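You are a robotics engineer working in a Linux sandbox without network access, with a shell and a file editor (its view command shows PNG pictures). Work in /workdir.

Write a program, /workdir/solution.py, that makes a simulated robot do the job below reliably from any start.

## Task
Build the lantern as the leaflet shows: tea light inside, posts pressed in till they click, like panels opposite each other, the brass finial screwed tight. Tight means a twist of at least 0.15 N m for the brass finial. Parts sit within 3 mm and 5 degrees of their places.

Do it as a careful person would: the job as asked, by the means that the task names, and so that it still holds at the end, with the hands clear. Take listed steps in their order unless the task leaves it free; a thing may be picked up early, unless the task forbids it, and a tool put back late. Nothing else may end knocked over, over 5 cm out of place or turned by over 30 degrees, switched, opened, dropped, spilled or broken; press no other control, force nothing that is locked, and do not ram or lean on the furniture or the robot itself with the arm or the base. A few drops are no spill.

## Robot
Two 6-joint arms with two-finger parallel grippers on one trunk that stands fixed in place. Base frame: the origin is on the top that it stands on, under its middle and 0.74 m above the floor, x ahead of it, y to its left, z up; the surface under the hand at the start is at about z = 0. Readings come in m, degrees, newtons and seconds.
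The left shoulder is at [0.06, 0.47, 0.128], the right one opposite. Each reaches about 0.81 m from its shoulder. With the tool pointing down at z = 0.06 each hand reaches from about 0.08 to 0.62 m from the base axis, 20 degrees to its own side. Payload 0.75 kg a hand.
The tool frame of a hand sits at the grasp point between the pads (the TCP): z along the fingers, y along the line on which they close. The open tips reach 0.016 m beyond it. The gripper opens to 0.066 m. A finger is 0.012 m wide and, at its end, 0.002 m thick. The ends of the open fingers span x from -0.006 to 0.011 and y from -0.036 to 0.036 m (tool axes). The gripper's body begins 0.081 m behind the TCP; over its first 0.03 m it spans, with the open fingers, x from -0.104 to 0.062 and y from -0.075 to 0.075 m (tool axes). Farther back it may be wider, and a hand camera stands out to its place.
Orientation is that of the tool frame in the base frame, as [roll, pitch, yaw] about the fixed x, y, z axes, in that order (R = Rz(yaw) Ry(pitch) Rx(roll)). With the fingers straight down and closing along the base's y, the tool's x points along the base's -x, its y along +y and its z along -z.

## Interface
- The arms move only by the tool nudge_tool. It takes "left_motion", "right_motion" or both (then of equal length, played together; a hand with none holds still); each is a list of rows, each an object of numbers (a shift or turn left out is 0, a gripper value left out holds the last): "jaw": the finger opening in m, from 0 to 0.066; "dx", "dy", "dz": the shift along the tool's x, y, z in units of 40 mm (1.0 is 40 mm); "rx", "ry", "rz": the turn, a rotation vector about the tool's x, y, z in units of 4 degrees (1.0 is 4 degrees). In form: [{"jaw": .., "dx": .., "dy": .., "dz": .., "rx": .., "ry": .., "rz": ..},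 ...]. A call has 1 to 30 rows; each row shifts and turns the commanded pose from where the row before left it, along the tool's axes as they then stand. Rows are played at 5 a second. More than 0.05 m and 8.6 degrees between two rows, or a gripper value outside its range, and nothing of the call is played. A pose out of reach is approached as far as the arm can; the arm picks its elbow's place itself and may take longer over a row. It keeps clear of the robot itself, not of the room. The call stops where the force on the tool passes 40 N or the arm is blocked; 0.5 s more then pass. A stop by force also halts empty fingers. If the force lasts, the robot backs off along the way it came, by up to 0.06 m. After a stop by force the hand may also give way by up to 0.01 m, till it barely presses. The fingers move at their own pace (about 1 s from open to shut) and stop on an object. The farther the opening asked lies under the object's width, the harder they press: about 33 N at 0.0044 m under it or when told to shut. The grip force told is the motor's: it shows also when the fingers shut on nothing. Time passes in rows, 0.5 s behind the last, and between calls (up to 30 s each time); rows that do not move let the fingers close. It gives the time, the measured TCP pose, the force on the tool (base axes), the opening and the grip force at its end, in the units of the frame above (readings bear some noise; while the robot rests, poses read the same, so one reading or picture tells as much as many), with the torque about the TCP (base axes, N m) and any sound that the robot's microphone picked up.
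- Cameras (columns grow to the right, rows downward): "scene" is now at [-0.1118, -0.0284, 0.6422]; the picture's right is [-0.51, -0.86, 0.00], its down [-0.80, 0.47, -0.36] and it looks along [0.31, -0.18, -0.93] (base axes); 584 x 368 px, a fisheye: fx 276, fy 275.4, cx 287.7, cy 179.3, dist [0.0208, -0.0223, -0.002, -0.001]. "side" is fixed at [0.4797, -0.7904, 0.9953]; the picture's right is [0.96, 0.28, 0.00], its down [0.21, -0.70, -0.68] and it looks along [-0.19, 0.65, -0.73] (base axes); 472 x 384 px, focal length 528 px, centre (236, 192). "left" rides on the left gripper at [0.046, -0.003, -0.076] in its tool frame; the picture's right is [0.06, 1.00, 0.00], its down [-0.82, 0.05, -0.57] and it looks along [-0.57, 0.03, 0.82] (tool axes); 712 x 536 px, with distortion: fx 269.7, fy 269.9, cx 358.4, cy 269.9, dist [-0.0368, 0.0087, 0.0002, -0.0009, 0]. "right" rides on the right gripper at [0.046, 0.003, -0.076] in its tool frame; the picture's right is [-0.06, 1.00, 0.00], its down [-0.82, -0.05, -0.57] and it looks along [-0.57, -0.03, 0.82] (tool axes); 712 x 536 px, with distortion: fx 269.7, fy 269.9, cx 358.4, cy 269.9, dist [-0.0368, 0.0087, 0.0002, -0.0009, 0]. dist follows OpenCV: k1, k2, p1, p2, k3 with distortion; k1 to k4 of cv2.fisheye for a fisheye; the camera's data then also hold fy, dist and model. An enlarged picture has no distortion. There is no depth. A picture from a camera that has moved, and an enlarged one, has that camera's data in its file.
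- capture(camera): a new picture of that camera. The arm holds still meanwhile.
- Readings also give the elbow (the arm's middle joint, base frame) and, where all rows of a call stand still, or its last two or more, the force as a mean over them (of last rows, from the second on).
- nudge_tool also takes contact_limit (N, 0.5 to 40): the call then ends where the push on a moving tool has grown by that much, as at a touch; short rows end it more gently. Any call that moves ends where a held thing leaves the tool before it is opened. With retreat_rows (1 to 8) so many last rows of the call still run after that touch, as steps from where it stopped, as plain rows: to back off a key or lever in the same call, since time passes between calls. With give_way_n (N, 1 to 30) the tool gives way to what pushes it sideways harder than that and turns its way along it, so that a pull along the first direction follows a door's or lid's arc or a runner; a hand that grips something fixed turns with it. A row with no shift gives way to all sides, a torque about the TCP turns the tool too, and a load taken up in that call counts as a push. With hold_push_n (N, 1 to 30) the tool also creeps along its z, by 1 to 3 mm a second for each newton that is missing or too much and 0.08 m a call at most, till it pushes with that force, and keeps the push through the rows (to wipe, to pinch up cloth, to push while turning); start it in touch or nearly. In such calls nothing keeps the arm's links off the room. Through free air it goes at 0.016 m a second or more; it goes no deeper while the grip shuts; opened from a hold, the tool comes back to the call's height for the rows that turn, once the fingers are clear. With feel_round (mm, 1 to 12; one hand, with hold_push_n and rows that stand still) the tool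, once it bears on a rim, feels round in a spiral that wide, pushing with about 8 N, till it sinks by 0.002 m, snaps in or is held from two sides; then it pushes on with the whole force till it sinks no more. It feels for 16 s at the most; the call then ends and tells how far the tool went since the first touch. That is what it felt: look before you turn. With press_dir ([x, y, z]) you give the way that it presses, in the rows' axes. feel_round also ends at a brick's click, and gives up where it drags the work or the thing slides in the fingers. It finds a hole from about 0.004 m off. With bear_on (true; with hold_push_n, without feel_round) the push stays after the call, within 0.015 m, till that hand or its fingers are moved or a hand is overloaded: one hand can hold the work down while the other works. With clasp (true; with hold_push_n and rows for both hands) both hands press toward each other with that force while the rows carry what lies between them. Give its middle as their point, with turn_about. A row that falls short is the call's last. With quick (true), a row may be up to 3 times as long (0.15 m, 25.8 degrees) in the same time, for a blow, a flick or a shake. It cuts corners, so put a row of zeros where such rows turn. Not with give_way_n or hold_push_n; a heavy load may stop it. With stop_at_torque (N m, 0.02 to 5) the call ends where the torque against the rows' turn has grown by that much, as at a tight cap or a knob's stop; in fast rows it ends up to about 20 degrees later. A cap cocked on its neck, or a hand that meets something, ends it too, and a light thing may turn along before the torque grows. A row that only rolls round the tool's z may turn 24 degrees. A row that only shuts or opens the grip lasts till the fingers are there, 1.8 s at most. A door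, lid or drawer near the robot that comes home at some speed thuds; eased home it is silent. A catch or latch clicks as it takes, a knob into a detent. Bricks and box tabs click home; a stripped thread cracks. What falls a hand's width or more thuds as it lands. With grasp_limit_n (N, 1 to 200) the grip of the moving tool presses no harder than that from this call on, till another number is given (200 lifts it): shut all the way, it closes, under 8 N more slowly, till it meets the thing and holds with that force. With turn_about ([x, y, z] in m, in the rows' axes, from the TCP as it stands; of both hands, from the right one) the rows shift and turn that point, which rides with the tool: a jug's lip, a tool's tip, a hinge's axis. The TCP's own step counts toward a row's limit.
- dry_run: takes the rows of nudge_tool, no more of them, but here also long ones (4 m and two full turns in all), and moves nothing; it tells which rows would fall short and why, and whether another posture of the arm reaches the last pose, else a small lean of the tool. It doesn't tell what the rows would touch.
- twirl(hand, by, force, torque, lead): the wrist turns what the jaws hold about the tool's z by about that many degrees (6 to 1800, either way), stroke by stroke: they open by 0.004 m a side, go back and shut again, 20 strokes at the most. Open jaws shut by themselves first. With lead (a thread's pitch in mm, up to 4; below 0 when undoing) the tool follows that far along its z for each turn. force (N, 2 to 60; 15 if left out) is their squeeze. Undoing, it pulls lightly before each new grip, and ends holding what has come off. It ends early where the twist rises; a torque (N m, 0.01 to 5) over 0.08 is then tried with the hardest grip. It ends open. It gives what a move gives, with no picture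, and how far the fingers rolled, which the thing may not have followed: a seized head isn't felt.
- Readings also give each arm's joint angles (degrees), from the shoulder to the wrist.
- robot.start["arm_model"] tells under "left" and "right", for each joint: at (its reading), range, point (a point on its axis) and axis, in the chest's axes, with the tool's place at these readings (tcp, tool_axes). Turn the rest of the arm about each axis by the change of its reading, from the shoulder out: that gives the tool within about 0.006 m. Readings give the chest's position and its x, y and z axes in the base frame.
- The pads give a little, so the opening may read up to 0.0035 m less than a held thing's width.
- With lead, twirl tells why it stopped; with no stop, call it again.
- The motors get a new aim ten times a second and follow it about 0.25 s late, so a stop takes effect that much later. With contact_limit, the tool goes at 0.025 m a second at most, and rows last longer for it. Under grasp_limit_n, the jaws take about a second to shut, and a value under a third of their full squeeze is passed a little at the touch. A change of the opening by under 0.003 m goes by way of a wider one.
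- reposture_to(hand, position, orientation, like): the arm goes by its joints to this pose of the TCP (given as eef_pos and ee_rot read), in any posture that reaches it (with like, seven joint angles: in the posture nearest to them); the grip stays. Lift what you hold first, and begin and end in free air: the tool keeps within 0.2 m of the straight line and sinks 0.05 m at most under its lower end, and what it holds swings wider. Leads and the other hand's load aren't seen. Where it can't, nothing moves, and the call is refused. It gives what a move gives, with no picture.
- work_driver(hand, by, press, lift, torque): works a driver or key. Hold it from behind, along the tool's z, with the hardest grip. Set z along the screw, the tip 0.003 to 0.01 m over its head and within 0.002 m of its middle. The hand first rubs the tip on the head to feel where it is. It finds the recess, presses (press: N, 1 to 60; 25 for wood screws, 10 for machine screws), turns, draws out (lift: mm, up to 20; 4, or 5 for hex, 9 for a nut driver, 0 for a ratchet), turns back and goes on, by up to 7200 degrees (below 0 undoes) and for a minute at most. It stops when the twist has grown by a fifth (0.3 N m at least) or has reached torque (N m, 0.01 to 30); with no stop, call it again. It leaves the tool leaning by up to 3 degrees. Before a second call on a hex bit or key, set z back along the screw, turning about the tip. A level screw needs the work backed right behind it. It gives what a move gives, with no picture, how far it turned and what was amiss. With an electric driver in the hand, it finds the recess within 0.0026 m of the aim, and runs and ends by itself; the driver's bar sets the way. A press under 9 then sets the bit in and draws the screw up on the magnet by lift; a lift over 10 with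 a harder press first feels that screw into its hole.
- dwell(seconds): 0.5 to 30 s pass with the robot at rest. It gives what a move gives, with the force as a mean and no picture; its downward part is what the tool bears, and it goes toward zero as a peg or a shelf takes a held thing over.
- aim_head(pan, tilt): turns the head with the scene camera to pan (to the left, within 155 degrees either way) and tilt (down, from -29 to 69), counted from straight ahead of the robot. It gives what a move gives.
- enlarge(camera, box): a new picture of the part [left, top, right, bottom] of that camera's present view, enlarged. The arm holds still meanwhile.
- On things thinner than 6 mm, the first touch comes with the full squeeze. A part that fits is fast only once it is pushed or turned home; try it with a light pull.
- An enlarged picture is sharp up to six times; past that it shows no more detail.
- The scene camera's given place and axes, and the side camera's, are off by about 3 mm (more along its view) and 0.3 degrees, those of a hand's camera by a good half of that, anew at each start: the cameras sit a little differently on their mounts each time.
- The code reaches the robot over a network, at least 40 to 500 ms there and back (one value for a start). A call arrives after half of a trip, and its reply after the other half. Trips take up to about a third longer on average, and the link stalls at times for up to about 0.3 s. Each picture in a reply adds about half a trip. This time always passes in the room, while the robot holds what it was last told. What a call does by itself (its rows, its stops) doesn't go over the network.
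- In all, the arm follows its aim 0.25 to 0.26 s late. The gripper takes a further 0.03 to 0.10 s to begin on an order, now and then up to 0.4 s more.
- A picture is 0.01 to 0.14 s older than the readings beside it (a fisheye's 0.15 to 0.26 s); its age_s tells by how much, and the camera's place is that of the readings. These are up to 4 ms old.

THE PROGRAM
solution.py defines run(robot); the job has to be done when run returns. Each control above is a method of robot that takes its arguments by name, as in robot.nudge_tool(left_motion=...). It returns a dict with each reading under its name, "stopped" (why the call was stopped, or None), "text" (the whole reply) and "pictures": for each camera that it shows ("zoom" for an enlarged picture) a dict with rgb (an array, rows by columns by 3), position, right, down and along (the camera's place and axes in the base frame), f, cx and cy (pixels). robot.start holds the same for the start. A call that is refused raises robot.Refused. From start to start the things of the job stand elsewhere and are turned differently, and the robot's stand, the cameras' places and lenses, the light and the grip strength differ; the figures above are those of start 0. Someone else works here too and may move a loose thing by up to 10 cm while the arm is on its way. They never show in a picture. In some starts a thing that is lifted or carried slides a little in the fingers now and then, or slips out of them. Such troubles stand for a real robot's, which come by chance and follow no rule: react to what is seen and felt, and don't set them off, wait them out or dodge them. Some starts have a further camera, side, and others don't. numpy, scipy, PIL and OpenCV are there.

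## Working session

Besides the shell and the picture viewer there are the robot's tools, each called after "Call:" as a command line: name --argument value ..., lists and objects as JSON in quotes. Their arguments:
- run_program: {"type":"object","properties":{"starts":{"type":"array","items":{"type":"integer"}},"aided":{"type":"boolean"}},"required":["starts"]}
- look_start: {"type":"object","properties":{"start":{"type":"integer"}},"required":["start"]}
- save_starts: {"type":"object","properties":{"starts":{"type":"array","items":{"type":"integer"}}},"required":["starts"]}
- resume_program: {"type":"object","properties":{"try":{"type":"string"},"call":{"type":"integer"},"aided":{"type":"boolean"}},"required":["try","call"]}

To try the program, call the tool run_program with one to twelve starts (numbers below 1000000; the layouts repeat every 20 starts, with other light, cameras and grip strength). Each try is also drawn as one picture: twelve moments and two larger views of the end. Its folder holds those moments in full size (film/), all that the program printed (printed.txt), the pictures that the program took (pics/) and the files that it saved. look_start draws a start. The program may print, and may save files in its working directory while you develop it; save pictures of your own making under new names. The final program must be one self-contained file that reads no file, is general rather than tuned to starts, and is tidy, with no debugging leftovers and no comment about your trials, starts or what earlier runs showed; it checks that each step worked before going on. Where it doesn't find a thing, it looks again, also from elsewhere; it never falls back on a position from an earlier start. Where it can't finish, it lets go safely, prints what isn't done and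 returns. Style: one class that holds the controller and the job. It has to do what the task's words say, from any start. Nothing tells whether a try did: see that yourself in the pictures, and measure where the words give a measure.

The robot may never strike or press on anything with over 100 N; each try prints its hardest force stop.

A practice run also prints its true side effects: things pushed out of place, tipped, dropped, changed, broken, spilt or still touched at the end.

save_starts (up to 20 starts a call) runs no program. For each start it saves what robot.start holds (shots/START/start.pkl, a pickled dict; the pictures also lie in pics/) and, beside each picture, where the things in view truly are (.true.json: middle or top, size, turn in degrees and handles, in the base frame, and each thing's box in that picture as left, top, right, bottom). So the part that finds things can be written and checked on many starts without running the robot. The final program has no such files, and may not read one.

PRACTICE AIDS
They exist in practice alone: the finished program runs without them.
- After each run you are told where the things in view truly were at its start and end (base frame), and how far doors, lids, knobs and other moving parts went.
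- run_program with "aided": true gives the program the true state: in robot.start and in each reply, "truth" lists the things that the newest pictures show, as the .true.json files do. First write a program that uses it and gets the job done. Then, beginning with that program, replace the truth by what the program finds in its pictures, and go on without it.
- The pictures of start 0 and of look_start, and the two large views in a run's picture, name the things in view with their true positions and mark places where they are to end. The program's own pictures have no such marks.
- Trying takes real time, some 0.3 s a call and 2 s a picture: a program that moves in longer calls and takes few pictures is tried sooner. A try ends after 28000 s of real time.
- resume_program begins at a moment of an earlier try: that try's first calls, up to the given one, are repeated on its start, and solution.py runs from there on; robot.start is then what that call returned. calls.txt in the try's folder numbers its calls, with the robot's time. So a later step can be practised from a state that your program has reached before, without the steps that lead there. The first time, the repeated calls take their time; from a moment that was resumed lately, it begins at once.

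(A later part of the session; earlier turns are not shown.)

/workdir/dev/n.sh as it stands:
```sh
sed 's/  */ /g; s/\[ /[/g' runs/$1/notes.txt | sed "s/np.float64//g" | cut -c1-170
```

Call:
run_program --starts '[200,201,204,206,208,213]' --aided true

```text
start 200: the program ran to its end; ended at 1630 s after 891 calls; force stops 0; side effects: none; picture: runs/030_start200/film.png
truly, at the start (base frame, m): battery tea light middle [0.275, 0.234, 0.029], turned -39.0 degrees; copper tree panel middle [0.208, -0.25, 0.061], turned -90.0 degrees; gold sunburst panel middle [0.26, -0.25, 0.061], turned -90.0 degrees; copper tree panel middle [0.312, -0.25, 0.061], turned -90.0 degrees; gold sunburst panel middle [0.364, -0.25, 0.061], turned -90.0 degrees; lantern roof middle [0.402, 0.165, 0.038], turned -179.0 degrees; copper roof step middle [0.434, -0.092, 0.015], turned -108.0 degrees; black roof step middle [0.403, -0.208, 0.015], turned -126.0 degrees; grooved post middle [0.215, 0.125, 0.071], turned -90.0 degrees; grooved post middle [0.27, 0.125, 0.071], turned -90.0 degrees; grooved post middle [0.215, 0.18, 0.071], turned -90.0 degrees; grooved post middle [0.27, 0.18, 0.071], turned -90.0 degrees; brass finial middle [0.139, -0.083, 0.018], turned -174.0 degrees; lantern project board middle [0.315, -0.045, 0.015], turned -90.0 degrees; lantern base middle [0.265, -0.045, 0.02], turned -90.0 degrees; lantern leaflet middle [0.579, -0.036, 0.133], turned -90.0 degrees
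truly, at the end (base frame, m): battery tea light middle [0.27, -0.048, 0.041], turned 0.0 degrees; copper tree panel middle [0.301, 0.035, 0.025], turned 174.0 degrees; gold sunburst panel middle [0.369, -0.07, 0.023], turned -100.0 degrees; copper tree panel middle [0.235, -0.165, 0.032], turned 154.0 degrees; gold sunburst panel middle [0.156, -0.024, 0.012], turned -104.0 degrees; lantern roof middle [0.148, -0.048, 0.046], turned 68.0 degrees; copper roof step middle [0.148, -0.048, 0.045], turned -112.0 degrees; black roof step middle [0.144, -0.048, 0.057], turned 157.0 degrees; grooved post middle [0.283, -0.176, 0.037], turned 72.0 degrees; grooved post middle [0.121, -0.121, 0.013], turned -102.0 degrees; grooved post middle [0.421, -0.003, 0.017], turned -174.0 degrees; grooved post middle [0.23, 0.015, 0.084], turned -104.0 degrees; brass finial middle [0.139, -0.046, 0.08], turned 17.0 degrees; blue t-shirt middle [0.409, -0.46, 0.038]; red t-shirt middle [0.4, 0.379, 0.039]; grey shirt tray middle [0.405, -0.465, 0.025], turned -90.0 degrees
solution.py:1078: UserWarning: Gimbal lock detected. Setting third angle to zero since it is not possible to uniquely determine all angles.
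  fits += [self.measure(name, guess, doubt((3.5, 3.5, tilt / 2), (tilt, tilt, 8), about=guess[:3, :3] @ form.middle),
Stopped: the finial is nowhere to be seen. Not done: finial.
real 3872

start 201: the program ran to its end; ended at 20 s after 15 calls; force stops 0; side effects: none; picture: runs/030_start201/film.png
truly, at the start (base frame, m): battery tea light middle [0.31, -0.112, 0.029], turned -65.0 degrees; copper tree panel middle [0.158, -0.2, 0.061], turned -90.0 degrees; gold sunburst panel middle [0.21, -0.2, 0.061], turned -90.0 degrees; copper tree panel middle [0.262, -0.2, 0.061], turned -90.0 degrees; gold sunburst panel middle [0.314, -0.2, 0.061], turned -90.0 degrees; lantern roof middle [0.347, 0.245, 0.038], turned -85.0 degrees; copper roof step middle [0.384, 0.053, 0.015], turned -44.0 degrees; black roof step middle [0.255, 0.137, 0.015], turned 15.0 degrees; grooved post middle [0.165, 0.175, 0.071], turned -90.0 degrees; grooved post middle [0.22, 0.175, 0.071], turned -90.0 degrees; grooved post middle [0.165, 0.23, 0.071], turned -90.0 degrees; grooved post middle [0.22, 0.23, 0.071], turned -90.0 degrees; brass finial middle [0.31, 0.11, 0.027], turned 3.0 degrees; lantern project board middle [0.265, 0.005, 0.015], turned -90.0 degrees; lantern base middle [0.215, 0.005, 0.02], turned -90.0 degrees; lantern leaflet middle [0.53, 0.019, 0.133], turned -90.0 degrees
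truly, at the end (base frame, m): battery tea light middle [0.31, -0.112, 0.029], turned -65.0 degrees; copper tree panel middle [0.158, -0.2, 0.061], turned -90.0 degrees; gold sunburst panel middle [0.21, -0.2, 0.061], turned -90.0 degrees; copper tree panel middle [0.262, -0.2, 0.061], turned -90.0 degrees; gold sunburst panel middle [0.314, -0.2, 0.061], turned -90.0 degrees; lantern roof middle [0.347, 0.245, 0.038], turned -85.0 degrees; copper roof step middle [0.384, 0.053, 0.015], turned -44.0 degrees; black roof step middle [0.255, 0.137, 0.015], turned 15.0 degrees; grooved post middle [0.165, 0.175, 0.071], turned -90.0 degrees; grooved post middle [0.22, 0.175, 0.071], turned -90.0 degrees; grooved post middle [0.165, 0.23, 0.071], turned -90.0 degrees; grooved post middle [0.22, 0.23, 0.071], turned -90.0 degrees; brass finial middle [0.31, 0.11, 0.027], turned 3.0 degrees; red t-shirt middle [0.35, 0.429, 0.039]; blue t-shirt middle [0.359, -0.409, 0.038]; white shirt tray middle [0.355, 0.425, 0.025], turned -90.0 degrees
Stopped: the board is not in sight. Not done: tea light, post, post, post, post, tree panel, tree panel, sunburst panel, sunburst panel, roof, copper step, black step, finial.
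real 40

start 204: the program ran to its end; ended at 14 s after 15 calls; force stops 0; side effects: none; picture: runs/030_start204/film.png
truly, at the start (base frame, m): battery tea light middle [0.38, 0.09, 0.029], turned -43.0 degrees; copper tree panel middle [0.208, -0.2, 0.061], turned -90.0 degrees; gold sunburst panel middle [0.26, -0.2, 0.061], turned -90.0 degrees; copper tree panel middle [0.312, -0.2, 0.061], turned -90.0 degrees; gold sunburst panel middle [0.364, -0.2, 0.061], turned -90.0 degrees; lantern roof middle [0.387, 0.227, 0.038], turned -87.0 degrees; copper roof step middle [0.382, 0.001, 0.015], turned -71.0 degrees; black roof step middle [0.44, -0.066, 0.015], turned 162.0 degrees; grooved post middle [0.215, 0.175, 0.071], turned -90.0 degrees; grooved post middle [0.27, 0.175, 0.071], turned -90.0 degrees; grooved post middle [0.215, 0.23, 0.071], turned -90.0 degrees; grooved post middle [0.27, 0.23, 0.071], turned -90.0 degrees; brass finial middle [0.129, 0.151, 0.018], turned 176.0 degrees; lantern project board middle [0.315, 0.005, 0.015], turned -90.0 degrees; lantern base middle [0.265, 0.005, 0.02], turned -90.0 degrees; lantern leaflet middle [0.575, 0.005, 0.133], turned -90.0 degrees
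truly, at the end (base frame, m): battery tea light middle [0.38, 0.09, 0.029], turned -43.0 degrees; copper tree panel middle [0.208, -0.2, 0.061], turned -90.0 degrees; gold sunburst panel middle [0.26, -0.2, 0.061], turned -90.0 degrees; copper tree panel middle [0.312, -0.2, 0.061], turned -90.0 degrees; gold sunburst panel middle [0.364, -0.2, 0.061], turned -90.0 degrees; lantern roof middle [0.387, 0.227, 0.038], turned -87.0 degrees; copper roof step middle [0.382, 0.001, 0.015], turned -71.0 degrees; black roof step middle [0.44, -0.066, 0.015], turned 162.0 degrees; grooved post middle [0.215, 0.175, 0.071], turned -90.0 degrees; grooved post middle [0.27, 0.175, 0.071], turned -90.0 degrees; grooved post middle [0.215, 0.23, 0.071], turned -90.0 degrees; grooved post middle [0.27, 0.23, 0.071], turned -90.0 degrees; brass finial middle [0.129, 0.151, 0.018], turned 176.0 degrees; red t-shirt middle [0.4, 0.429, 0.039]; blue t-shirt middle [0.409, -0.409, 0.038]; grey shirt tray middle [0.405, -0.415, 0.025], turned -90.0 degrees
Stopped: the board is not in sight. Not done: tea light, post, post, post, post, tree panel, tree panel, sunburst panel, sunburst panel, roof, copper step, black step, finial.
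real 35

start 206: the program ran to its end; ended at 18 s after 15 calls; force stops 0; side effects: none; picture: runs/030_start206/film.png
truly, at the start (base frame, m): battery tea light middle [0.15, -0.075, 0.025], turned -85.0 degrees; copper tree panel middle [0.208, -0.2, 0.061], turned -90.0 degrees; gold sunburst panel middle [0.26, -0.2, 0.061], turned -90.0 degrees; copper tree panel middle [0.312, -0.2, 0.061], turned -90.0 degrees; gold sunburst panel middle [0.364, -0.2, 0.061], turned -90.0 degrees; lantern roof middle [0.382, 0.193, 0.038], turned 17.0 degrees; copper roof step middle [0.432, -0.041, 0.015], turned -100.0 degrees; black roof step middle [0.251, -0.111, 0.015], turned -102.0 degrees; grooved post middle [0.215, 0.175, 0.071], turned -90.0 degrees; grooved post middle [0.27, 0.175, 0.071], turned -90.0 degrees; grooved post middle [0.215, 0.23, 0.071], turned -90.0 degrees; grooved post middle [0.27, 0.23, 0.071], turned -90.0 degrees; brass finial middle [0.444, -0.244, 0.027], turned -99.0 degrees; lantern base middle [0.265, 0.005, 0.02], turned -90.0 degrees; lantern project board middle [0.315, 0.005, 0.015], turned -90.0 degrees; lantern leaflet middle [0.575, 0.005, 0.133], turned -90.0 degrees
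truly, at the end (base frame, m): battery tea light middle [0.15, -0.075, 0.025], turned -85.0 degrees; copper tree panel middle [0.208, -0.2, 0.061], turned -90.0 degrees; gold sunburst panel middle [0.26, -0.2, 0.061], turned -90.0 degrees; copper tree panel middle [0.312, -0.2, 0.061], turned -90.0 degrees; gold sunburst panel middle [0.364, -0.2, 0.061], turned -90.0 degrees; lantern roof middle [0.382, 0.193, 0.038], turned 17.0 degrees; copper roof step middle [0.432, -0.041, 0.015], turned -100.0 degrees; black roof step middle [0.251, -0.111, 0.015], turned -102.0 degrees; grooved post middle [0.215, 0.175, 0.071], turned -90.0 degrees; grooved post middle [0.27, 0.175, 0.071], turned -90.0 degrees; grooved post middle [0.215, 0.23, 0.071], turned -90.0 degrees; grooved post middle [0.27, 0.23, 0.071], turned -90.0 degrees; brass finial middle [0.444, -0.244, 0.027], turned -99.0 degrees; red t-shirt middle [0.4, 0.429, 0.039]; blue t-shirt middle [0.409, -0.41, 0.038]; grey shirt tray middle [0.405, -0.415, 0.025], turned -90.0 degrees
Stopped: the board is not in sight. Not done: tea light, post, post, post, post, tree panel, tree panel, sunburst panel, sunburst panel, roof, copper step, black step, finial.
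real 35

start 208: the program ran to its end; ended at 1334 s after 979 calls; force stops 0; side effects: none; picture: runs/030_start208/film.png
truly, at the start (base frame, m): battery tea light middle [0.361, 0.158, 0.029], turned 1.0 degrees; copper tree panel middle [0.208, -0.15, 0.061], turned -90.0 degrees; gold sunburst panel middle [0.26, -0.15, 0.061], turned -90.0 degrees; copper tree panel middle [0.312, -0.15, 0.061], turned -90.0 degrees; gold sunburst panel middle [0.364, -0.15, 0.061], turned -90.0 degrees; lantern roof middle [0.387, 0.277, 0.038], turned -87.0 degrees; copper roof step middle [0.413, -0.116, 0.015], turned 174.0 degrees; black roof step middle [0.447, 0.146, 0.015], turned 10.0 degrees; grooved post middle [0.215, 0.225, 0.071], turned -90.0 degrees; grooved post middle [0.27, 0.225, 0.071], turned -90.0 degrees; grooved post middle [0.215, 0.28, 0.071], turned -90.0 degrees; grooved post middle [0.27, 0.28, 0.071], turned -90.0 degrees; brass finial middle [0.358, -0.074, 0.027], turned 99.0 degrees; lantern base middle [0.265, 0.055, 0.02], turned -90.0 degrees; lantern project board middle [0.315, 0.055, 0.015], turned -90.0 degrees; lantern leaflet middle [0.575, 0.055, 0.133], turned -90.0 degrees
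truly, at the end (base frame, m): battery tea light middle [0.269, 0.054, 0.041], turned -26.0 degrees; copper tree panel middle [0.27, 0.108, 0.086], turned -7.0 degrees; gold sunburst panel middle [0.33, 0.048, 0.086], turned -96.0 degrees; copper tree panel middle [0.293, -0.087, 0.026], turned -170.0 degrees; gold sunburst panel middle [0.215, 0.059, 0.085], turned -96.0 degrees; lantern roof middle [0.26, 0.038, 0.093], turned 174.0 degrees; copper roof step middle [0.26, 0.038, 0.092], turned -97.0 degrees; black roof step middle [0.252, 0.038, 0.101], turned -98.0 degrees; grooved post middle [0.21, 0.011, 0.085], turned 174.0 degrees; grooved post middle [0.221, 0.113, 0.085], turned 175.0 degrees; grooved post middle [0.324, -0.004, 0.086], turned 175.0 degrees; grooved post middle [0.335, 0.096, 0.087], turned -96.0 degrees; brass finial middle [0.237, 0.04, 0.12], turned -160.0 degrees; red t-shirt middle [0.4, 0.479, 0.039]; blue t-shirt middle [0.409, -0.359, 0.038]; white shirt tray middle [0.405, 0.475, 0.025], turned -90.0 degrees
Stopped: the finial is nowhere to be seen. Not done: finial.
real 3705

start 213: the program ran to its end; ended at 15 s after 15 calls; force stops 0; side effects: none; picture: runs/030_start213/film.png
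truly, at the start (base frame, m): battery tea light middle [0.176, -0.099, 0.029], turned -177.0 degrees; copper tree panel middle [0.208, -0.2, 0.061], turned -90.0 degrees; gold sunburst panel middle [0.26, -0.2, 0.061], turned -90.0 degrees; copper tree panel middle [0.312, -0.2, 0.061], turned -90.0 degrees; gold sunburst panel middle [0.364, -0.2, 0.061], turned -90.0 degrees; lantern roof middle [0.387, 0.227, 0.038], turned -87.0 degrees; copper roof step middle [0.409, 0.117, 0.015], turned 0.0 degrees; black roof step middle [0.153, -0.01, 0.012], turned -51.0 degrees; grooved post middle [0.215, 0.175, 0.071], turned -90.0 degrees; grooved post middle [0.27, 0.175, 0.071], turned -90.0 degrees; grooved post middle [0.215, 0.23, 0.071], turned -90.0 degrees; grooved post middle [0.27, 0.23, 0.071], turned -90.0 degrees; brass finial middle [0.34, -0.117, 0.027], turned 87.0 degrees; lantern base middle [0.265, 0.005, 0.02], turned -90.0 degrees; lantern project board middle [0.315, 0.005, 0.015], turned -90.0 degrees; blue t-shirt middle [0.409, -0.41, 0.038]
truly, at the end (base frame, m): battery tea light middle [0.176, -0.099, 0.029], turned -177.0 degrees; copper tree panel middle [0.208, -0.2, 0.061], turned -90.0 degrees; gold sunburst panel middle [0.26, -0.2, 0.061], turned -90.0 degrees; copper tree panel middle [0.312, -0.2, 0.061], turned -90.0 degrees; gold sunburst panel middle [0.364, -0.2, 0.061], turned -90.0 degrees; lantern roof middle [0.387, 0.227, 0.038], turned -87.0 degrees; copper roof step middle [0.409, 0.117, 0.015], turned 0.0 degrees; black roof step middle [0.153, -0.01, 0.012], turned -51.0 degrees; grooved post middle [0.215, 0.175, 0.071], turned -90.0 degrees; grooved post middle [0.27, 0.175, 0.071], turned -90.0 degrees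; grooved post middle [0.215, 0.23, 0.071], turned -90.0 degrees; grooved post middle [0.27, 0.23, 0.071], turned -90.0 degrees; brass finial middle [0.34, -0.117, 0.027], turned 87.0 degrees; red t-shirt middle [0.4, 0.429, 0.039]; blue t-shirt middle [0.409, -0.41, 0.038]; white shirt tray middle [0.405, 0.425, 0.025], turned -90.0 degrees
Stopped: the board is not in sight. Not done: tea light, post, post, post, post, tree panel, tree panel, sunburst panel, sunburst panel, roof, copper step, black step, finial.
real 33
```

```bash
cd /workdir; for s in 201 204 206 213; do sh dev/n.sh 030_start$s; done; sh dev/n.sh 030_start208 | grep -v "^\[[0-9]* [0-9]*s\] near" | grep -vE "fit (tea light|roof|copper step|black step|finial) .* XX" | head -150
```

```text
[6 8s] fit base [0. 0. 9. 0. 0. 0.] d [0. 0. 0. 0. 0. 0.] 0.0 0.5 0 **
[10 12s] fit base [0. 0. 9. 0. 0. 0.] d [0. 0. 0. 0. 0. 0.] 0.0 0.5 0 **
[14 17s] fit base [0. 0. 9. 0. 0. 0.] d [0. 0. 0. 0. 0. 0.] 0.0 0.5 0 **
[15 17s] END 0 13 {} [([310, 110, 27], 3), ([347, 245, 38], -85)]
[6 7s] fit base [0. 0. 9. 0. 0. 0.] d [0. 0. 0. 0. 0. 0.] 0.0 0.5 0 **
[10 10s] fit base [0. 0. 9. 0. 0. 0.] d [0. 0. 0. 0. 0. 0.] 0.0 0.5 0 **
[14 12s] fit base [0. 0. 9. 0. 0. 0.] d [0. 0. 0. 0. 0. 0.] 0.0 0.5 0 **
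[15 12s] END 0 13 {} [([129, 151, 18], 176), ([387, 227, 38], -87)]
[6 8s] fit base [0. 0. 9. 0. 0. 0.] d [0. 0. 0. 0. 0. 0.] 0.0 0.5 0 **
[10 12s] fit base [0. 0. 9. 0. 0. 0.] d [0. 0. 0. 0. 0. 0.] 0.0 0.5 0 **
[14 15s] fit base [0. 0. 9. 0. 0. 0.] d [0. 0. 0. 0. 0. 0.] 0.0 0.5 0 **
[15 15s] END 0 13 {} [([444, -244, 27], -99), ([382, 193, 38], 17)]
[6 7s] fit base [0. 0. 9. 0. 0. 0.] d [0. 0. 0. 0. 0. 0.] 0.0 0.5 0 **
[10 10s] fit base [0. 0. 9. 0. 0. 0.] d [0. 0. 0. 0. 0. 0.] 0.0 0.5 0 **
[14 13s] fit base [0. 0. 9. 0. 0. 0.] d [0. 0. 0. 0. 0. 0.] 0.0 0.5 0 **
[15 13s] END 0 13 {} [([340, -117, 27], 87), ([387, 227, 38], -87)]
[6 7s] fit base [0.3 0. 9. 0. 0. -0.1] d [0.3 0. 0. 0. 0. -0.1] 0.57 0.5 12 **
[10 9s] fit base [0.1 0.3 9. 0. -0. -0. ] d [0.1 0.3 0. 0. -0. -0. ] 0.43 0.5 145 
[26 46s] fit base [0.1 0.2 9.1 -0. -0. 0. ] d [0.1 0.2 0.1 -0. -0. 0. ] 0.41 0.58 2869 
[26 46s] fit post 1 [5. 226.1 8.9 -0.1 0. 0.4] d [-0. 1.1 -0.1 -0.1 0. 0.4] 0.32 0.92 945 
[26 46s] fit post 2 [5. 170.9 9. 0. 0. 0.1] d [0. 0.9 -0. 0. 0. 0.1] 0.32 0.91 1182 
[26 46s] fit post 3 [-50.1 226. 9. -0. -0. 0.2] d [-0.1 1. -0. -0. -0. 0.2] 0.33 0.98 734 
[26 46s] fit post 4 [-50.1 170.9 9. 0. 0. 0.3] d [-0.1 0.9 -0. 0. 0. 0.3] 0.32 0.97 1172 
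[26 46s] fit panel 1 [-57. -204.9 9.1 -0.7 -0.2 90.1] d [0. 0.1 0.1 0.2 -0.7 0.1] 0.42 1.0 338 
[26 46s] fit panel 2 [-4.6 -205.1 9. -0.8 -0.1 90.2] d [0.4 -0.1 -0. 0.1 -0.8 0.2] 0.37 1.0 397 
[26 46s] fit panel 3 [46.5 -205.3 9. -0.5 -0. 89.3] d [-0.5 -0.3 -0. 0. -0.5 -0.7] 0.34 1.0 360 
[26 46s] fit panel 4 [98.7 -205.5 9. -0.3 0. 90.3] d [-0.3 -0.5 -0. -0. -0.3 0.3] 0.37 1.0 222 
[26 46s] SEARCH roof 8 [122.3 223.1 9.4 0.1 0.2 3.1] 0.39 0.99 1494 True
[26 46s] SEARCH tea light 8 [96.4 103.7 8.9 -0.1 0. -0.9] 0.36 0.83 790 True
[26 46s] SEARCH copper step 8 [148.7 -171.3 9. 0.1 -0.3 -5.9] 0.46 0.98 339 True
[26 46s] SEARCH black step 8 [182.8 91.6 9.1 -0.4 0.5 10.1] 0.5 0.86 630 True
[26 46s] SEARCH finial 8 [93.5 -129.3 9.1 -0. 0.4 -3.1] 0.33 0.92 482 True
[26 46s] PLAN finial left [93.3 -127.9 29.6 -179.6 14.9 101.9] 1.0
[28 76s] fit finial [93.4 -129.4 9.2 0.4 0.5 -3.6] d [-0. -0.1 0.1 0.4 0.1 -0.4] 0.27 1.0 152 
[31 81s] gripped [-1.7 -3.7 0.6 -0.5 -0.4 -0.1] 0.0231
[35 90s] fit finial [-164.9 -157.3 23.6 -0.2 -0.7 -0.8] d [-1. 1.3 0. 0.3 -0.3 -0.2] 0.33 0.9 144 
[45 104s] fit finial [-160.5 -161.3 0.3 0.2 0.1 -0.5] d [-0.5 -1.3 0.3 0.2 0.1 -0.5] 0.32 0.96 159 
[46 104s] fit roof [121.9 223. 9.3 0.1 0.3 3.1] d [-0.4 -0.1 -0. -0. 0. 0. ] 0.39 0.97 263 
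[46 104s] fit tea light [96.4 103.9 8.9 -0.1 0. -0.9] d [-0. 0.1 0. -0. -0. -0. ] 0.37 0.79 86 
[46 104s] fit copper step [148.7 -171.3 9. 0.1 -0.3 -5.9] d [0. 0. 0. 0. 0. 0.] 0.0 0.5 0 **
[46 104s] fit black step [182.9 91.8 9.1 -0.4 0.5 10. ] d [0.1 0.2 0. -0. 0. -0. ] 0.56 0.89 43 
[46 104s] fit finial [-160.5 -161.3 0.3 0.2 0.1 -0.5] d [0. 0. 0. 0. 0. 0.] 0.0 0.5 0 **
[46 104s] PLAN tea light left [95.5 104.7 41.4 -179.9 15. 134.1] 0.0
[48 110s] fit tea light [96.3 103.8 8.8 0.1 0. -0.1] d [-0.1 0.1 -0.1 0.1 0. 0.7] 0.34 0.83 136 
[52 116s] gripped [-0.1 -0.4 0.1 0.1 0.2 -0.1] 0.036
[56 121s] fit tea light [0.8 -0.9 42.2 1.6 0.3 -15.2] d [0. -0.9 -0.7 1.9 0.4 -0.2] 0.34 0.46 130 
[56 121s] fit base [-0.1 0.3 9.1 0. -0. 0.1] d [-0.2 0.1 -0. 0. -0. 0. ] 0.4 0.82 355 
[59 127s] TRY tea light 0.01 [1. 0.8 12.1 -0.1 0. 0.4] [0.6 -0.4 9. -0.4 -0.2 0.1] [0.6, -0.3, 3.3] blocked
[63 134s] TRY tea light 0.01 [0.2 0.5 12.5 0.2 0.2 0.2] [-0.4 -0.2 7. -0.1 -0.1 0. ] [0.8, -1.0, 4.7] IN
[64 135s] down [-0.6 -0.2 0.5 -0.1 -0.1 -0.1] [1.2, -1.4, 3.6]
[69 139s] fit base [-0.1 0.4 9.1 0. -0. -0. ] d [-0. 0. -0. 0. 0. -0.1] 0.37 0.72 474 
[69 139s] fit tea light [-0.7 1. 20.7 0. -0.1 0.1] d [-0.6 0.6 -0.3 -0. -0.1 0.1] 0.44 0.84 111 
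[69 139s] fit tea light [-1. 1.5 21.4 0.1 0. 0. ] d [-0.9 1.1 -4.6 0.1 0.1 0.1] 0.44 0.84 113 
[69 139s] fit tea light [-0.9 1.3 28.6 -0.5 -0.4 -0. ] d [-0.7 0.9 -2.4 -0.5 -0.4 -0. ] 0.19 0.75 117 **
[69 139s] SEATED tea light [-0.6 0.6 -0.3 -0. -0.1 0.1] True
[69 139s] checkpoint 12
[70 139s] fit roof [122.2 223. 9.4 0.1 0.2 3.1] d [-0.1 -0.1 -0. 0. -0. 0. ] 0.41 0.5 87 
[70 139s] fit copper step [148.7 -171.3 9. 0.1 -0.3 -5.9] d [0. 0. 0. 0. 0. 0.] 0.0 0.5 0 **
[70 139s] fit black step [182.8 91.6 9.1 -0.4 0.5 10.1] d [0. 0. 0. 0. 0. 0.] 0.0 0.5 0 **
[70 139s] fit finial [-160.4 -161.5 0.3 0.2 0.1 -0.5] d [0.1 -0.2 0. 0. 0. 0. ] 0.31 0.97 137 
[70 139s] PLAN post 3 left [-53.8 226.1 92.8 -179.9 30. -179.8] 1.4
[72 150s] fit post 3 [-50.1 226. 8.9 0.1 -0.2 0.1] d [0. -0. -0.1 0.1 -0.2 -0. ] 0.36 1.0 179 
[75 154s] gripped [1.2 0.1 -0.2 -0.2 -0.3 0.3] 0.0151
[80 166s] fit post 3 [48.1 -47.6 38.6 8. 8.3 -89.9] d [-0.3 -1.6 -0.4 -0.1 -0. 0.1] 0.37 0.93 141 
[80 166s] fit base [-0.1 0.2 9.1 0. -0. -0. ] d [0. -0.1 0. -0. 0. 0. ] 0.42 0.74 281 
[83 172s] move [8. 3. -3.9] -> [2.2 1.5] -1.5 [0.4, -1.7, 3.6]
[84 173s] move [8. -1.5 -1.5 -2.4] -> [-0.4 -0.4] -0.7 [-5.1, 10.1, -0.9]
[85 175s] move [8. -1.5 -1.5 -7.9] -> [0.8 -3.9] -1.3 [0.0, 1.1, 7.1]
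[86 176s] move [8. -3.5 -2. -2.4] -> [0.9 -0.9] -1.5 [-2.3, 6.7, 0.1]
[87 178s] move [8. -3.5 -2. -7.9] -> [1.6 -1.8] -3.8 [-0.3, 3.5, 2.8]
[88 179s] move [8. -6. -2.5 -2.4] -> [1.4 -1. ] -3.1 [2.0, -1.2, -3.0]
[89 180s] move [8. -6. -2.5 -7.9] -> [1.3 -2.1] -5.4 [3.6, -1.9, 4.8]
[90 182s] move [0. 1.3 -1. -8. ] -> [1.3 -2.8] -8.0 [5.8, -9.8, -0.8]
[91 183s] move [0. 1.3 -1. -10.5] -> [1.1 -3. ] -9.2 [2.0, -3.5, 5.1]
[92 184s] HEARD snap
[92 184s] pressed 4 0.0 [-1.8, 0.5, 6.7]
[97 188s] fit base [-0.1 0.2 9.1 0. -0. -0. ] d [0. -0.1 0. -0. 0. -0. ] 0.4 0.13 239 **
[97 188s] fit base [-0.1 0.2 9.1 0. -0. -0. ] d [0. -0.1 0. -0. 0. -0. ] 0.4 0.13 239 **
[97 188s] fit post 3 [48.1 -48.2 20.1 0.5 -0. -0.5] d [0.2 -0.4 -1. 0.4 -0. -0.5] 0.43 0.95 191 
[97 188s] fit post 3 [48. -48.3 25. 0.4 -0. -1. ] d [0.1 -0.5 -1.1 0.3 -0. -1. ] 0.39 0.95 195 
[97 188s] fit post 3 [48. -48.3 30.8 0.5 -0. -0.9] d [0.1 -0.5 -0.3 0.5 0. -0.9] 0.38 0.92 199 
[97 188s] SEATED post 3 [0.2 -0.4 -1. 0.4 -0. -0.5] True
[97 188s] checkpoint 11
[98 188s] fit roof [121.9 222.8 9.3 0.1 0.3 3.1] d [-0.4 -0.2 -0. -0. 0. 0. ] 0.39 0.98 418 
[98 188s] fit copper step [148.7 -171.3 9. 0.1 -0.3 -5.9] d [0. 0. 0. 0. 0. 0.] 0.0 0.5 0 **
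[98 188s] fit black step [182.8 91.7 9.1 -0.4 0.5 10. ] d [-0. 0.1 0. -0. -0. -0. ] 0.61 0.5 10 **
[98 188s] fit finial [-160.4 -161.5 0.3 0.2 0.1 -0.5] d [0.1 -0.2 0. 0. 0. 0. ] 0.31 0.97 137 
[98 188s] PLAN post 4 left [-52.3 170.9 74.7 180. 20. -179.7] 0.3
[100 198s] fit post 4 [-50. 170.9 8.9 -0.1 0. 0.3] d [0.2 0. -0.1 -0.1 0. 0. ] 0.37 1.0 180 
[103 202s] gripped [0.7 -0.3 0.6 0. -0.1 0.6] 0.0155
[107 209s] fit post 4 [-47.8 -47. 42.7 8.5 8. -89.9] d [-0.1 -1.1 -0.2 -0.1 -0.3 0.1] 0.36 0.94 124 
[107 209s] fit base [-0.3 0.4 9.1 0. -0. -0.1] d [-0.2 0.2 0. 0. 0. -0.1] 0.38 0.93 418 
[109 214s] move [8. 3. -3.9] -> [3.2 2.5] -2.4 [1.7, -2.6, 4.9]
[110 215s] move [8. -1.5 -1.5 -2.4] -> [0.8 0.3] -3.0 [-1.1, 10.5, -1.8]
[111 216s] move [8. -1.5 -1.5 -7.9] -> [1.3 -0.1] -6.4 [2.6, 0.1, 5.7]
[112 218s] move [0. 1.3 -0.1 -8. ] -> [0.5 -0.7] -9.1 [1.9, -9.5, 1.6]
[113 219s] HEARD snap
[113 219s] move [0. 1.3 -0.1 -10.5] -> [0.9 -1.1] -10.1 [0.6, -6.6, 6.3]
[118 223s] fit base [-0. 0.2 9.1 0. -0. -0.1] d [0.3 -0.2 0. 0. -0. -0. ] 0.37 0.92 392 
[118 223s] fit post 4 [-48.3 -48.1 20.2 0.4 -0. -0.5] d [-0.1 -0.4 -0.9 0.4 0. -0.4] 0.44 0.96 191 
[118 223s] fit post 4 [-48.2 -48.2 21.6 0.2 -0. -0.4] d [-0.1 -0.4 -4.5 0.2 0. -0.3] 0.43 0.98 193 
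[118 223s] fit post 4 [-48.2 -48.2 30.9 0.5 0. -0.1] d [-0.1 -0.4 -0.2 0.5 0. -0. ] 0.36 0.93 199 
[118 223s] SEATED post 4 [-0.1 -0.4 -0.9 0.4 0. -0.4] True
[118 223s] checkpoint 10
[119 223s] fit roof [122.2 223. 9.4 0.1 0.2 3.1] d [-0.1 -0.1 -0. 0. -0. 0. ] 0.42 1.0 102 
[119 223s] fit copper step [148.7 -171.3 9. 0.1 -0.3 -5.9] d [0. 0. 0. 0. 0. 0.] 0.0 0.5 0 **
[119 223s] fit black step [182.8 91.6 9.1 -0.4 0.5 10.1] d [0. 0. 0. 0. 0. 0.] 0.0 0.5 0 **
[119 223s] fit finial [-160.4 -161.5 0.3 0.2 0.1 -0.5] d [0.1 -0.2 0. 0. 0. 0. ] 0.31 0.97 137 
[119 223s] PLAN post 1 left [5. 228.3 74.7 -180. 20.1 90.4] 0.4
[122 238s] fit post 1 [5.1 225.9 8.9 0. 0. 0.3] d [0.2 -0.2 -0.1 0.1 -0. -0.1] 0.38 1.0 180 
[126 244s] gripped [-0.2 -0.6 -1. 0. -0.1 -0.2] 0.015
[130 254s] fit post 1 [51.6 51.7 41.6 8.7 -8.8 -0.6] d [-0. -0.1 0.1 0.1 -0.5 0.1] 0.28 0.98 120 
[130 254s] fit post 1 [51.6 51.6 42. 8.7 -8.8 -0.6] d [-0.1 -0.2 0.5 0.1 -0.4 0.1] 0.29 0.98 120 
[130 254s] fit post 1 [51.5 51.7 42.5 8.9 -8.8 -0.6] d [-0.2 -0.1 1. 0.4 -0.5 0.1] 0.28 0.97 118 
[130 254s] fit base [-0. 0.1 9.1 0. -0. 0.1] d [-0. -0. -0. -0. 0. 0.2] 0.3 0.45 363 
[133 260s] move [8. 3. -3.9] -> [3.9 1.2] -1.4 [0.3, -0.6, 3.2]
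[134 262s] move [8. -1.5 -1.5 -2.4] -> [0.3 -1. ] -0.8 [-3.7, 7.7, -0.9]
[135 263s] move [8. -1.5 -1.5 -7.9] -> [1.2 -3. ] -1.4 [-1.2, 3.4, 8.0]
[136 264s] move [8. -3.9 -2. -2.4] -> [-0.3 -1.2] -0.9 [1.9, 0.0, -2.8]
[137 266s] move [8. -3.9 -2. -7.9] -> [0.1 -2.9] -1.1 [-0.9, 1.6, 7.9]
[138 267s] move [8. -5.2 -2.5 -2.4] -> [-1.1 -3.2] -0.9 [1.1, -1.2, -1.6]
[139 269s] move [8. -5.2 -2.5 -7.9] -> [-3. -5.5] -1.4 [1.8, -0.8, 11.8]
[140 270s] move [8. -5.7 -3. -2.4] -> [-3.8 -3.6] -0.8 [0.2, 2.7, -1.9]
[141 271s] move [8. -5.7 -3. -7.9] -> [-3.3 -5.5] -1.2 [-0.8, 1.3, 9.1]
[142 273s] move [8 3 9] -> [3.5 3.5] 6.1 [0.5, -1.0, -6.0]
[144 273s] fit post 1 [50.5 51.9 39.5 9.2 -7.4 -0.3] d [-0.3 0.8 0. 0.8 0.4 0.2] 0.27 0.91 122 
[144 273s] fit post 1 [50.4 52. 39.7 9.3 -7.4 -0.2] d [-0.3 1. 0.2 0.9 0.4 0.3] 0.28 0.9 121 
[144 273s] fit post 1 [50.4 52.3 40.2 9.6 -7.5 -0.2] d [-0.4 1.2 0.8 1.2 0.4 0.3] 0.27 0.9 118 
[144 273s] fit base [-0. 0. 9.1 0. -0. 0.1] d [0. -0.1 -0. 0. 0. -0. ] 0.31 0.45 370 
[146 277s] move [8. 3. -3.9] -> [3.9 1.4] -2.7 [1.4, 0.9, 5.2]
[147 279s] move [8. -1.5 -1.5 -3.4] -> [1.9 0.7] -2.7 [-3.9, 6.9, -0.2]
[148 280s] move [8. -1.5 -1.5 -7.9] -> [1.7 -0.3] -5.8 [1.3, 1.5, 5.6]
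[149 282s] move [0. 1.5 -0.3 -8. ] -> [1.5 -1. ] -8.4 [0.7, -1.0, 4.0]
[150 283s] move [0. 1.5 -0.3 -10.5] -> [1.4 -1.3] -9.0 [-1.0, -0.2, 4.8]
[151 284s] HEARD snap
[151 284s] pressed 4 -0.2 [-3.4, 4.2, 4.6]
[156 288s] fit base [0.2 -0.1 9.1 0. 0. -0.1] d [0.3 -0.2 -0. 0. 0. -0.2] 0.35 0.22 469 **
[156 288s] fit base [0.2 -0.1 9.1 0. 0. -0.1] d [0.3 -0.2 -0. 0. 0. -0.2] 0.35 0.22 469 **
[156 288s] fit post 1 [48.5 47.9 20.2 0.3 -0. -0.2] d [0.5 -0.2 -0.9 0.3 0. -0.3] 0.38 0.85 191 
[156 288s] fit post 1 [48.6 47.9 25.2 0.2 0. 1.1] d [0.7 -0.2 -0.9 0.2 0.1 1.1] 0.34 0.76 195 
[156 288s] fit post 1 [48.6 48. 31.4 0.5 0.1 1.4] d [0.7 -0. 0.2 0.5 0.1 1.3] 0.32 0.91 204 
[156 288s] SEATED post 1 [0.5 -0.2 -0.9 0.3 0. -0.3] True
[156 288s] checkpoint 9
[157 288s] fit roof [122. 222.7 9.3 0.1 0.2 3.1] d [-0.3 -0.3 -0. -0. -0. 0.1] 0.38 0.97 337 
[157 288s] fit copper step [148.7 -171.3 9. 0.1 -0.3 -5.9] d [0. 0. 0. 0. 0. 0.] 0.0 0.5 0 **
[157 288s] fit black step [182.8 91.6 9.1 -0.4 0.5 10.1] d [0. 0. 0. 0. 0. 0.] 0.0 0.5 0 **
[157 288s] fit finial [-160.4 -161.5 0.3 0.2 0.1 -0.5] d [0.1 -0.2 0. 0. 0. 0. ] 0.31 0.97 137 
[157 288s] PLAN post 2 left [2.9 170.9 74.7 180. 20. -179.9] 0.3
[159 296s] fit post 2 [5.1 170.8 9. 0. 0.4 -0. ] d [0.1 -0.1 0. 0. 0.3 -0.1] 0.36 0.93 183 
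[162 301s] gripped [0.2 0. -0.2 0. 0.1 0.3] 0.0152
[166 308s] fit post 2 [-46. 49.5 43. 8.4 8.1 -89.3] d [-0.1 -0.8 0.3 -0. -0.4 -0. ] 0.31 1.0 144 
[166 308s] fit base [0.1 0.1 9.1 0. 0. -0. ] d [0.1 0.1 0. -0. 0. -0.1] 0.31 0.87 462 
[168 312s] move [8. 3. -3.9] -> [3.6 3.1] -2.2 [0.6, 0.2, 6.3]
[169 314s] move [8. -1.5 -1.5 -2.4] -> [0.6 0.1] -2.6 [-1.4, 9.8, -0.5]
[170 315s] move [8. -1.5 -1.5 -7.9] -> [0.9 0.4] -6.4 [1.8, 1.4, 7.4]
[171 317s] move [0. 0.9 0.4 -8. ] -> [0.7 -0.6] -8.3 [3.5, -8.1, 0.0]
[172 318s] move [0. 0.9 0.4 -10.5] -> [0.7 -0.7] -8.5 [-0.6, 0.3, 7.4]
[173 319s] HEARD snap
[173 319s] pressed 4 0.4 [-5.5, 6.2, 6.8]
[178 323s] fit base [0.2 -0.2 9.1 0. 0. -0.2] d [0.1 -0.3 0. -0. -0. -0.1] 0.35 0.94 728 
[178 323s] fit post 2 [-47.9 48.2 20.4 0.1 0. -0.7] d [-0.2 0.3 -0.7 0.1 0. -0.6] 0.31 0.96 463 
[178 323s] fit post 2 [-48. 48.2 26.5 0.2 -0. -1.7] d [-0.3 0.3 0.4 0.2 -0. -1.5] 0.29 0.93 471 
[178 323s] fit post 2 [-48. 48.2 31.7 0.2 0. -1.5] d [-0.3 0.3 0.5 0.2 0. -1.4] 0.27 0.89 494 
[178 323s] SEATED post 2 [-0.2 0.3 -0.7 0.1 0. -0.6] True
[178 323s] checkpoint 8
[179 323s] fit roof [122.3 222.9 9.4 0.1 0.2 3.2] d [-0.1 -0.2 -0. -0. -0. 0.1] 0.48 0.5 74 
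```

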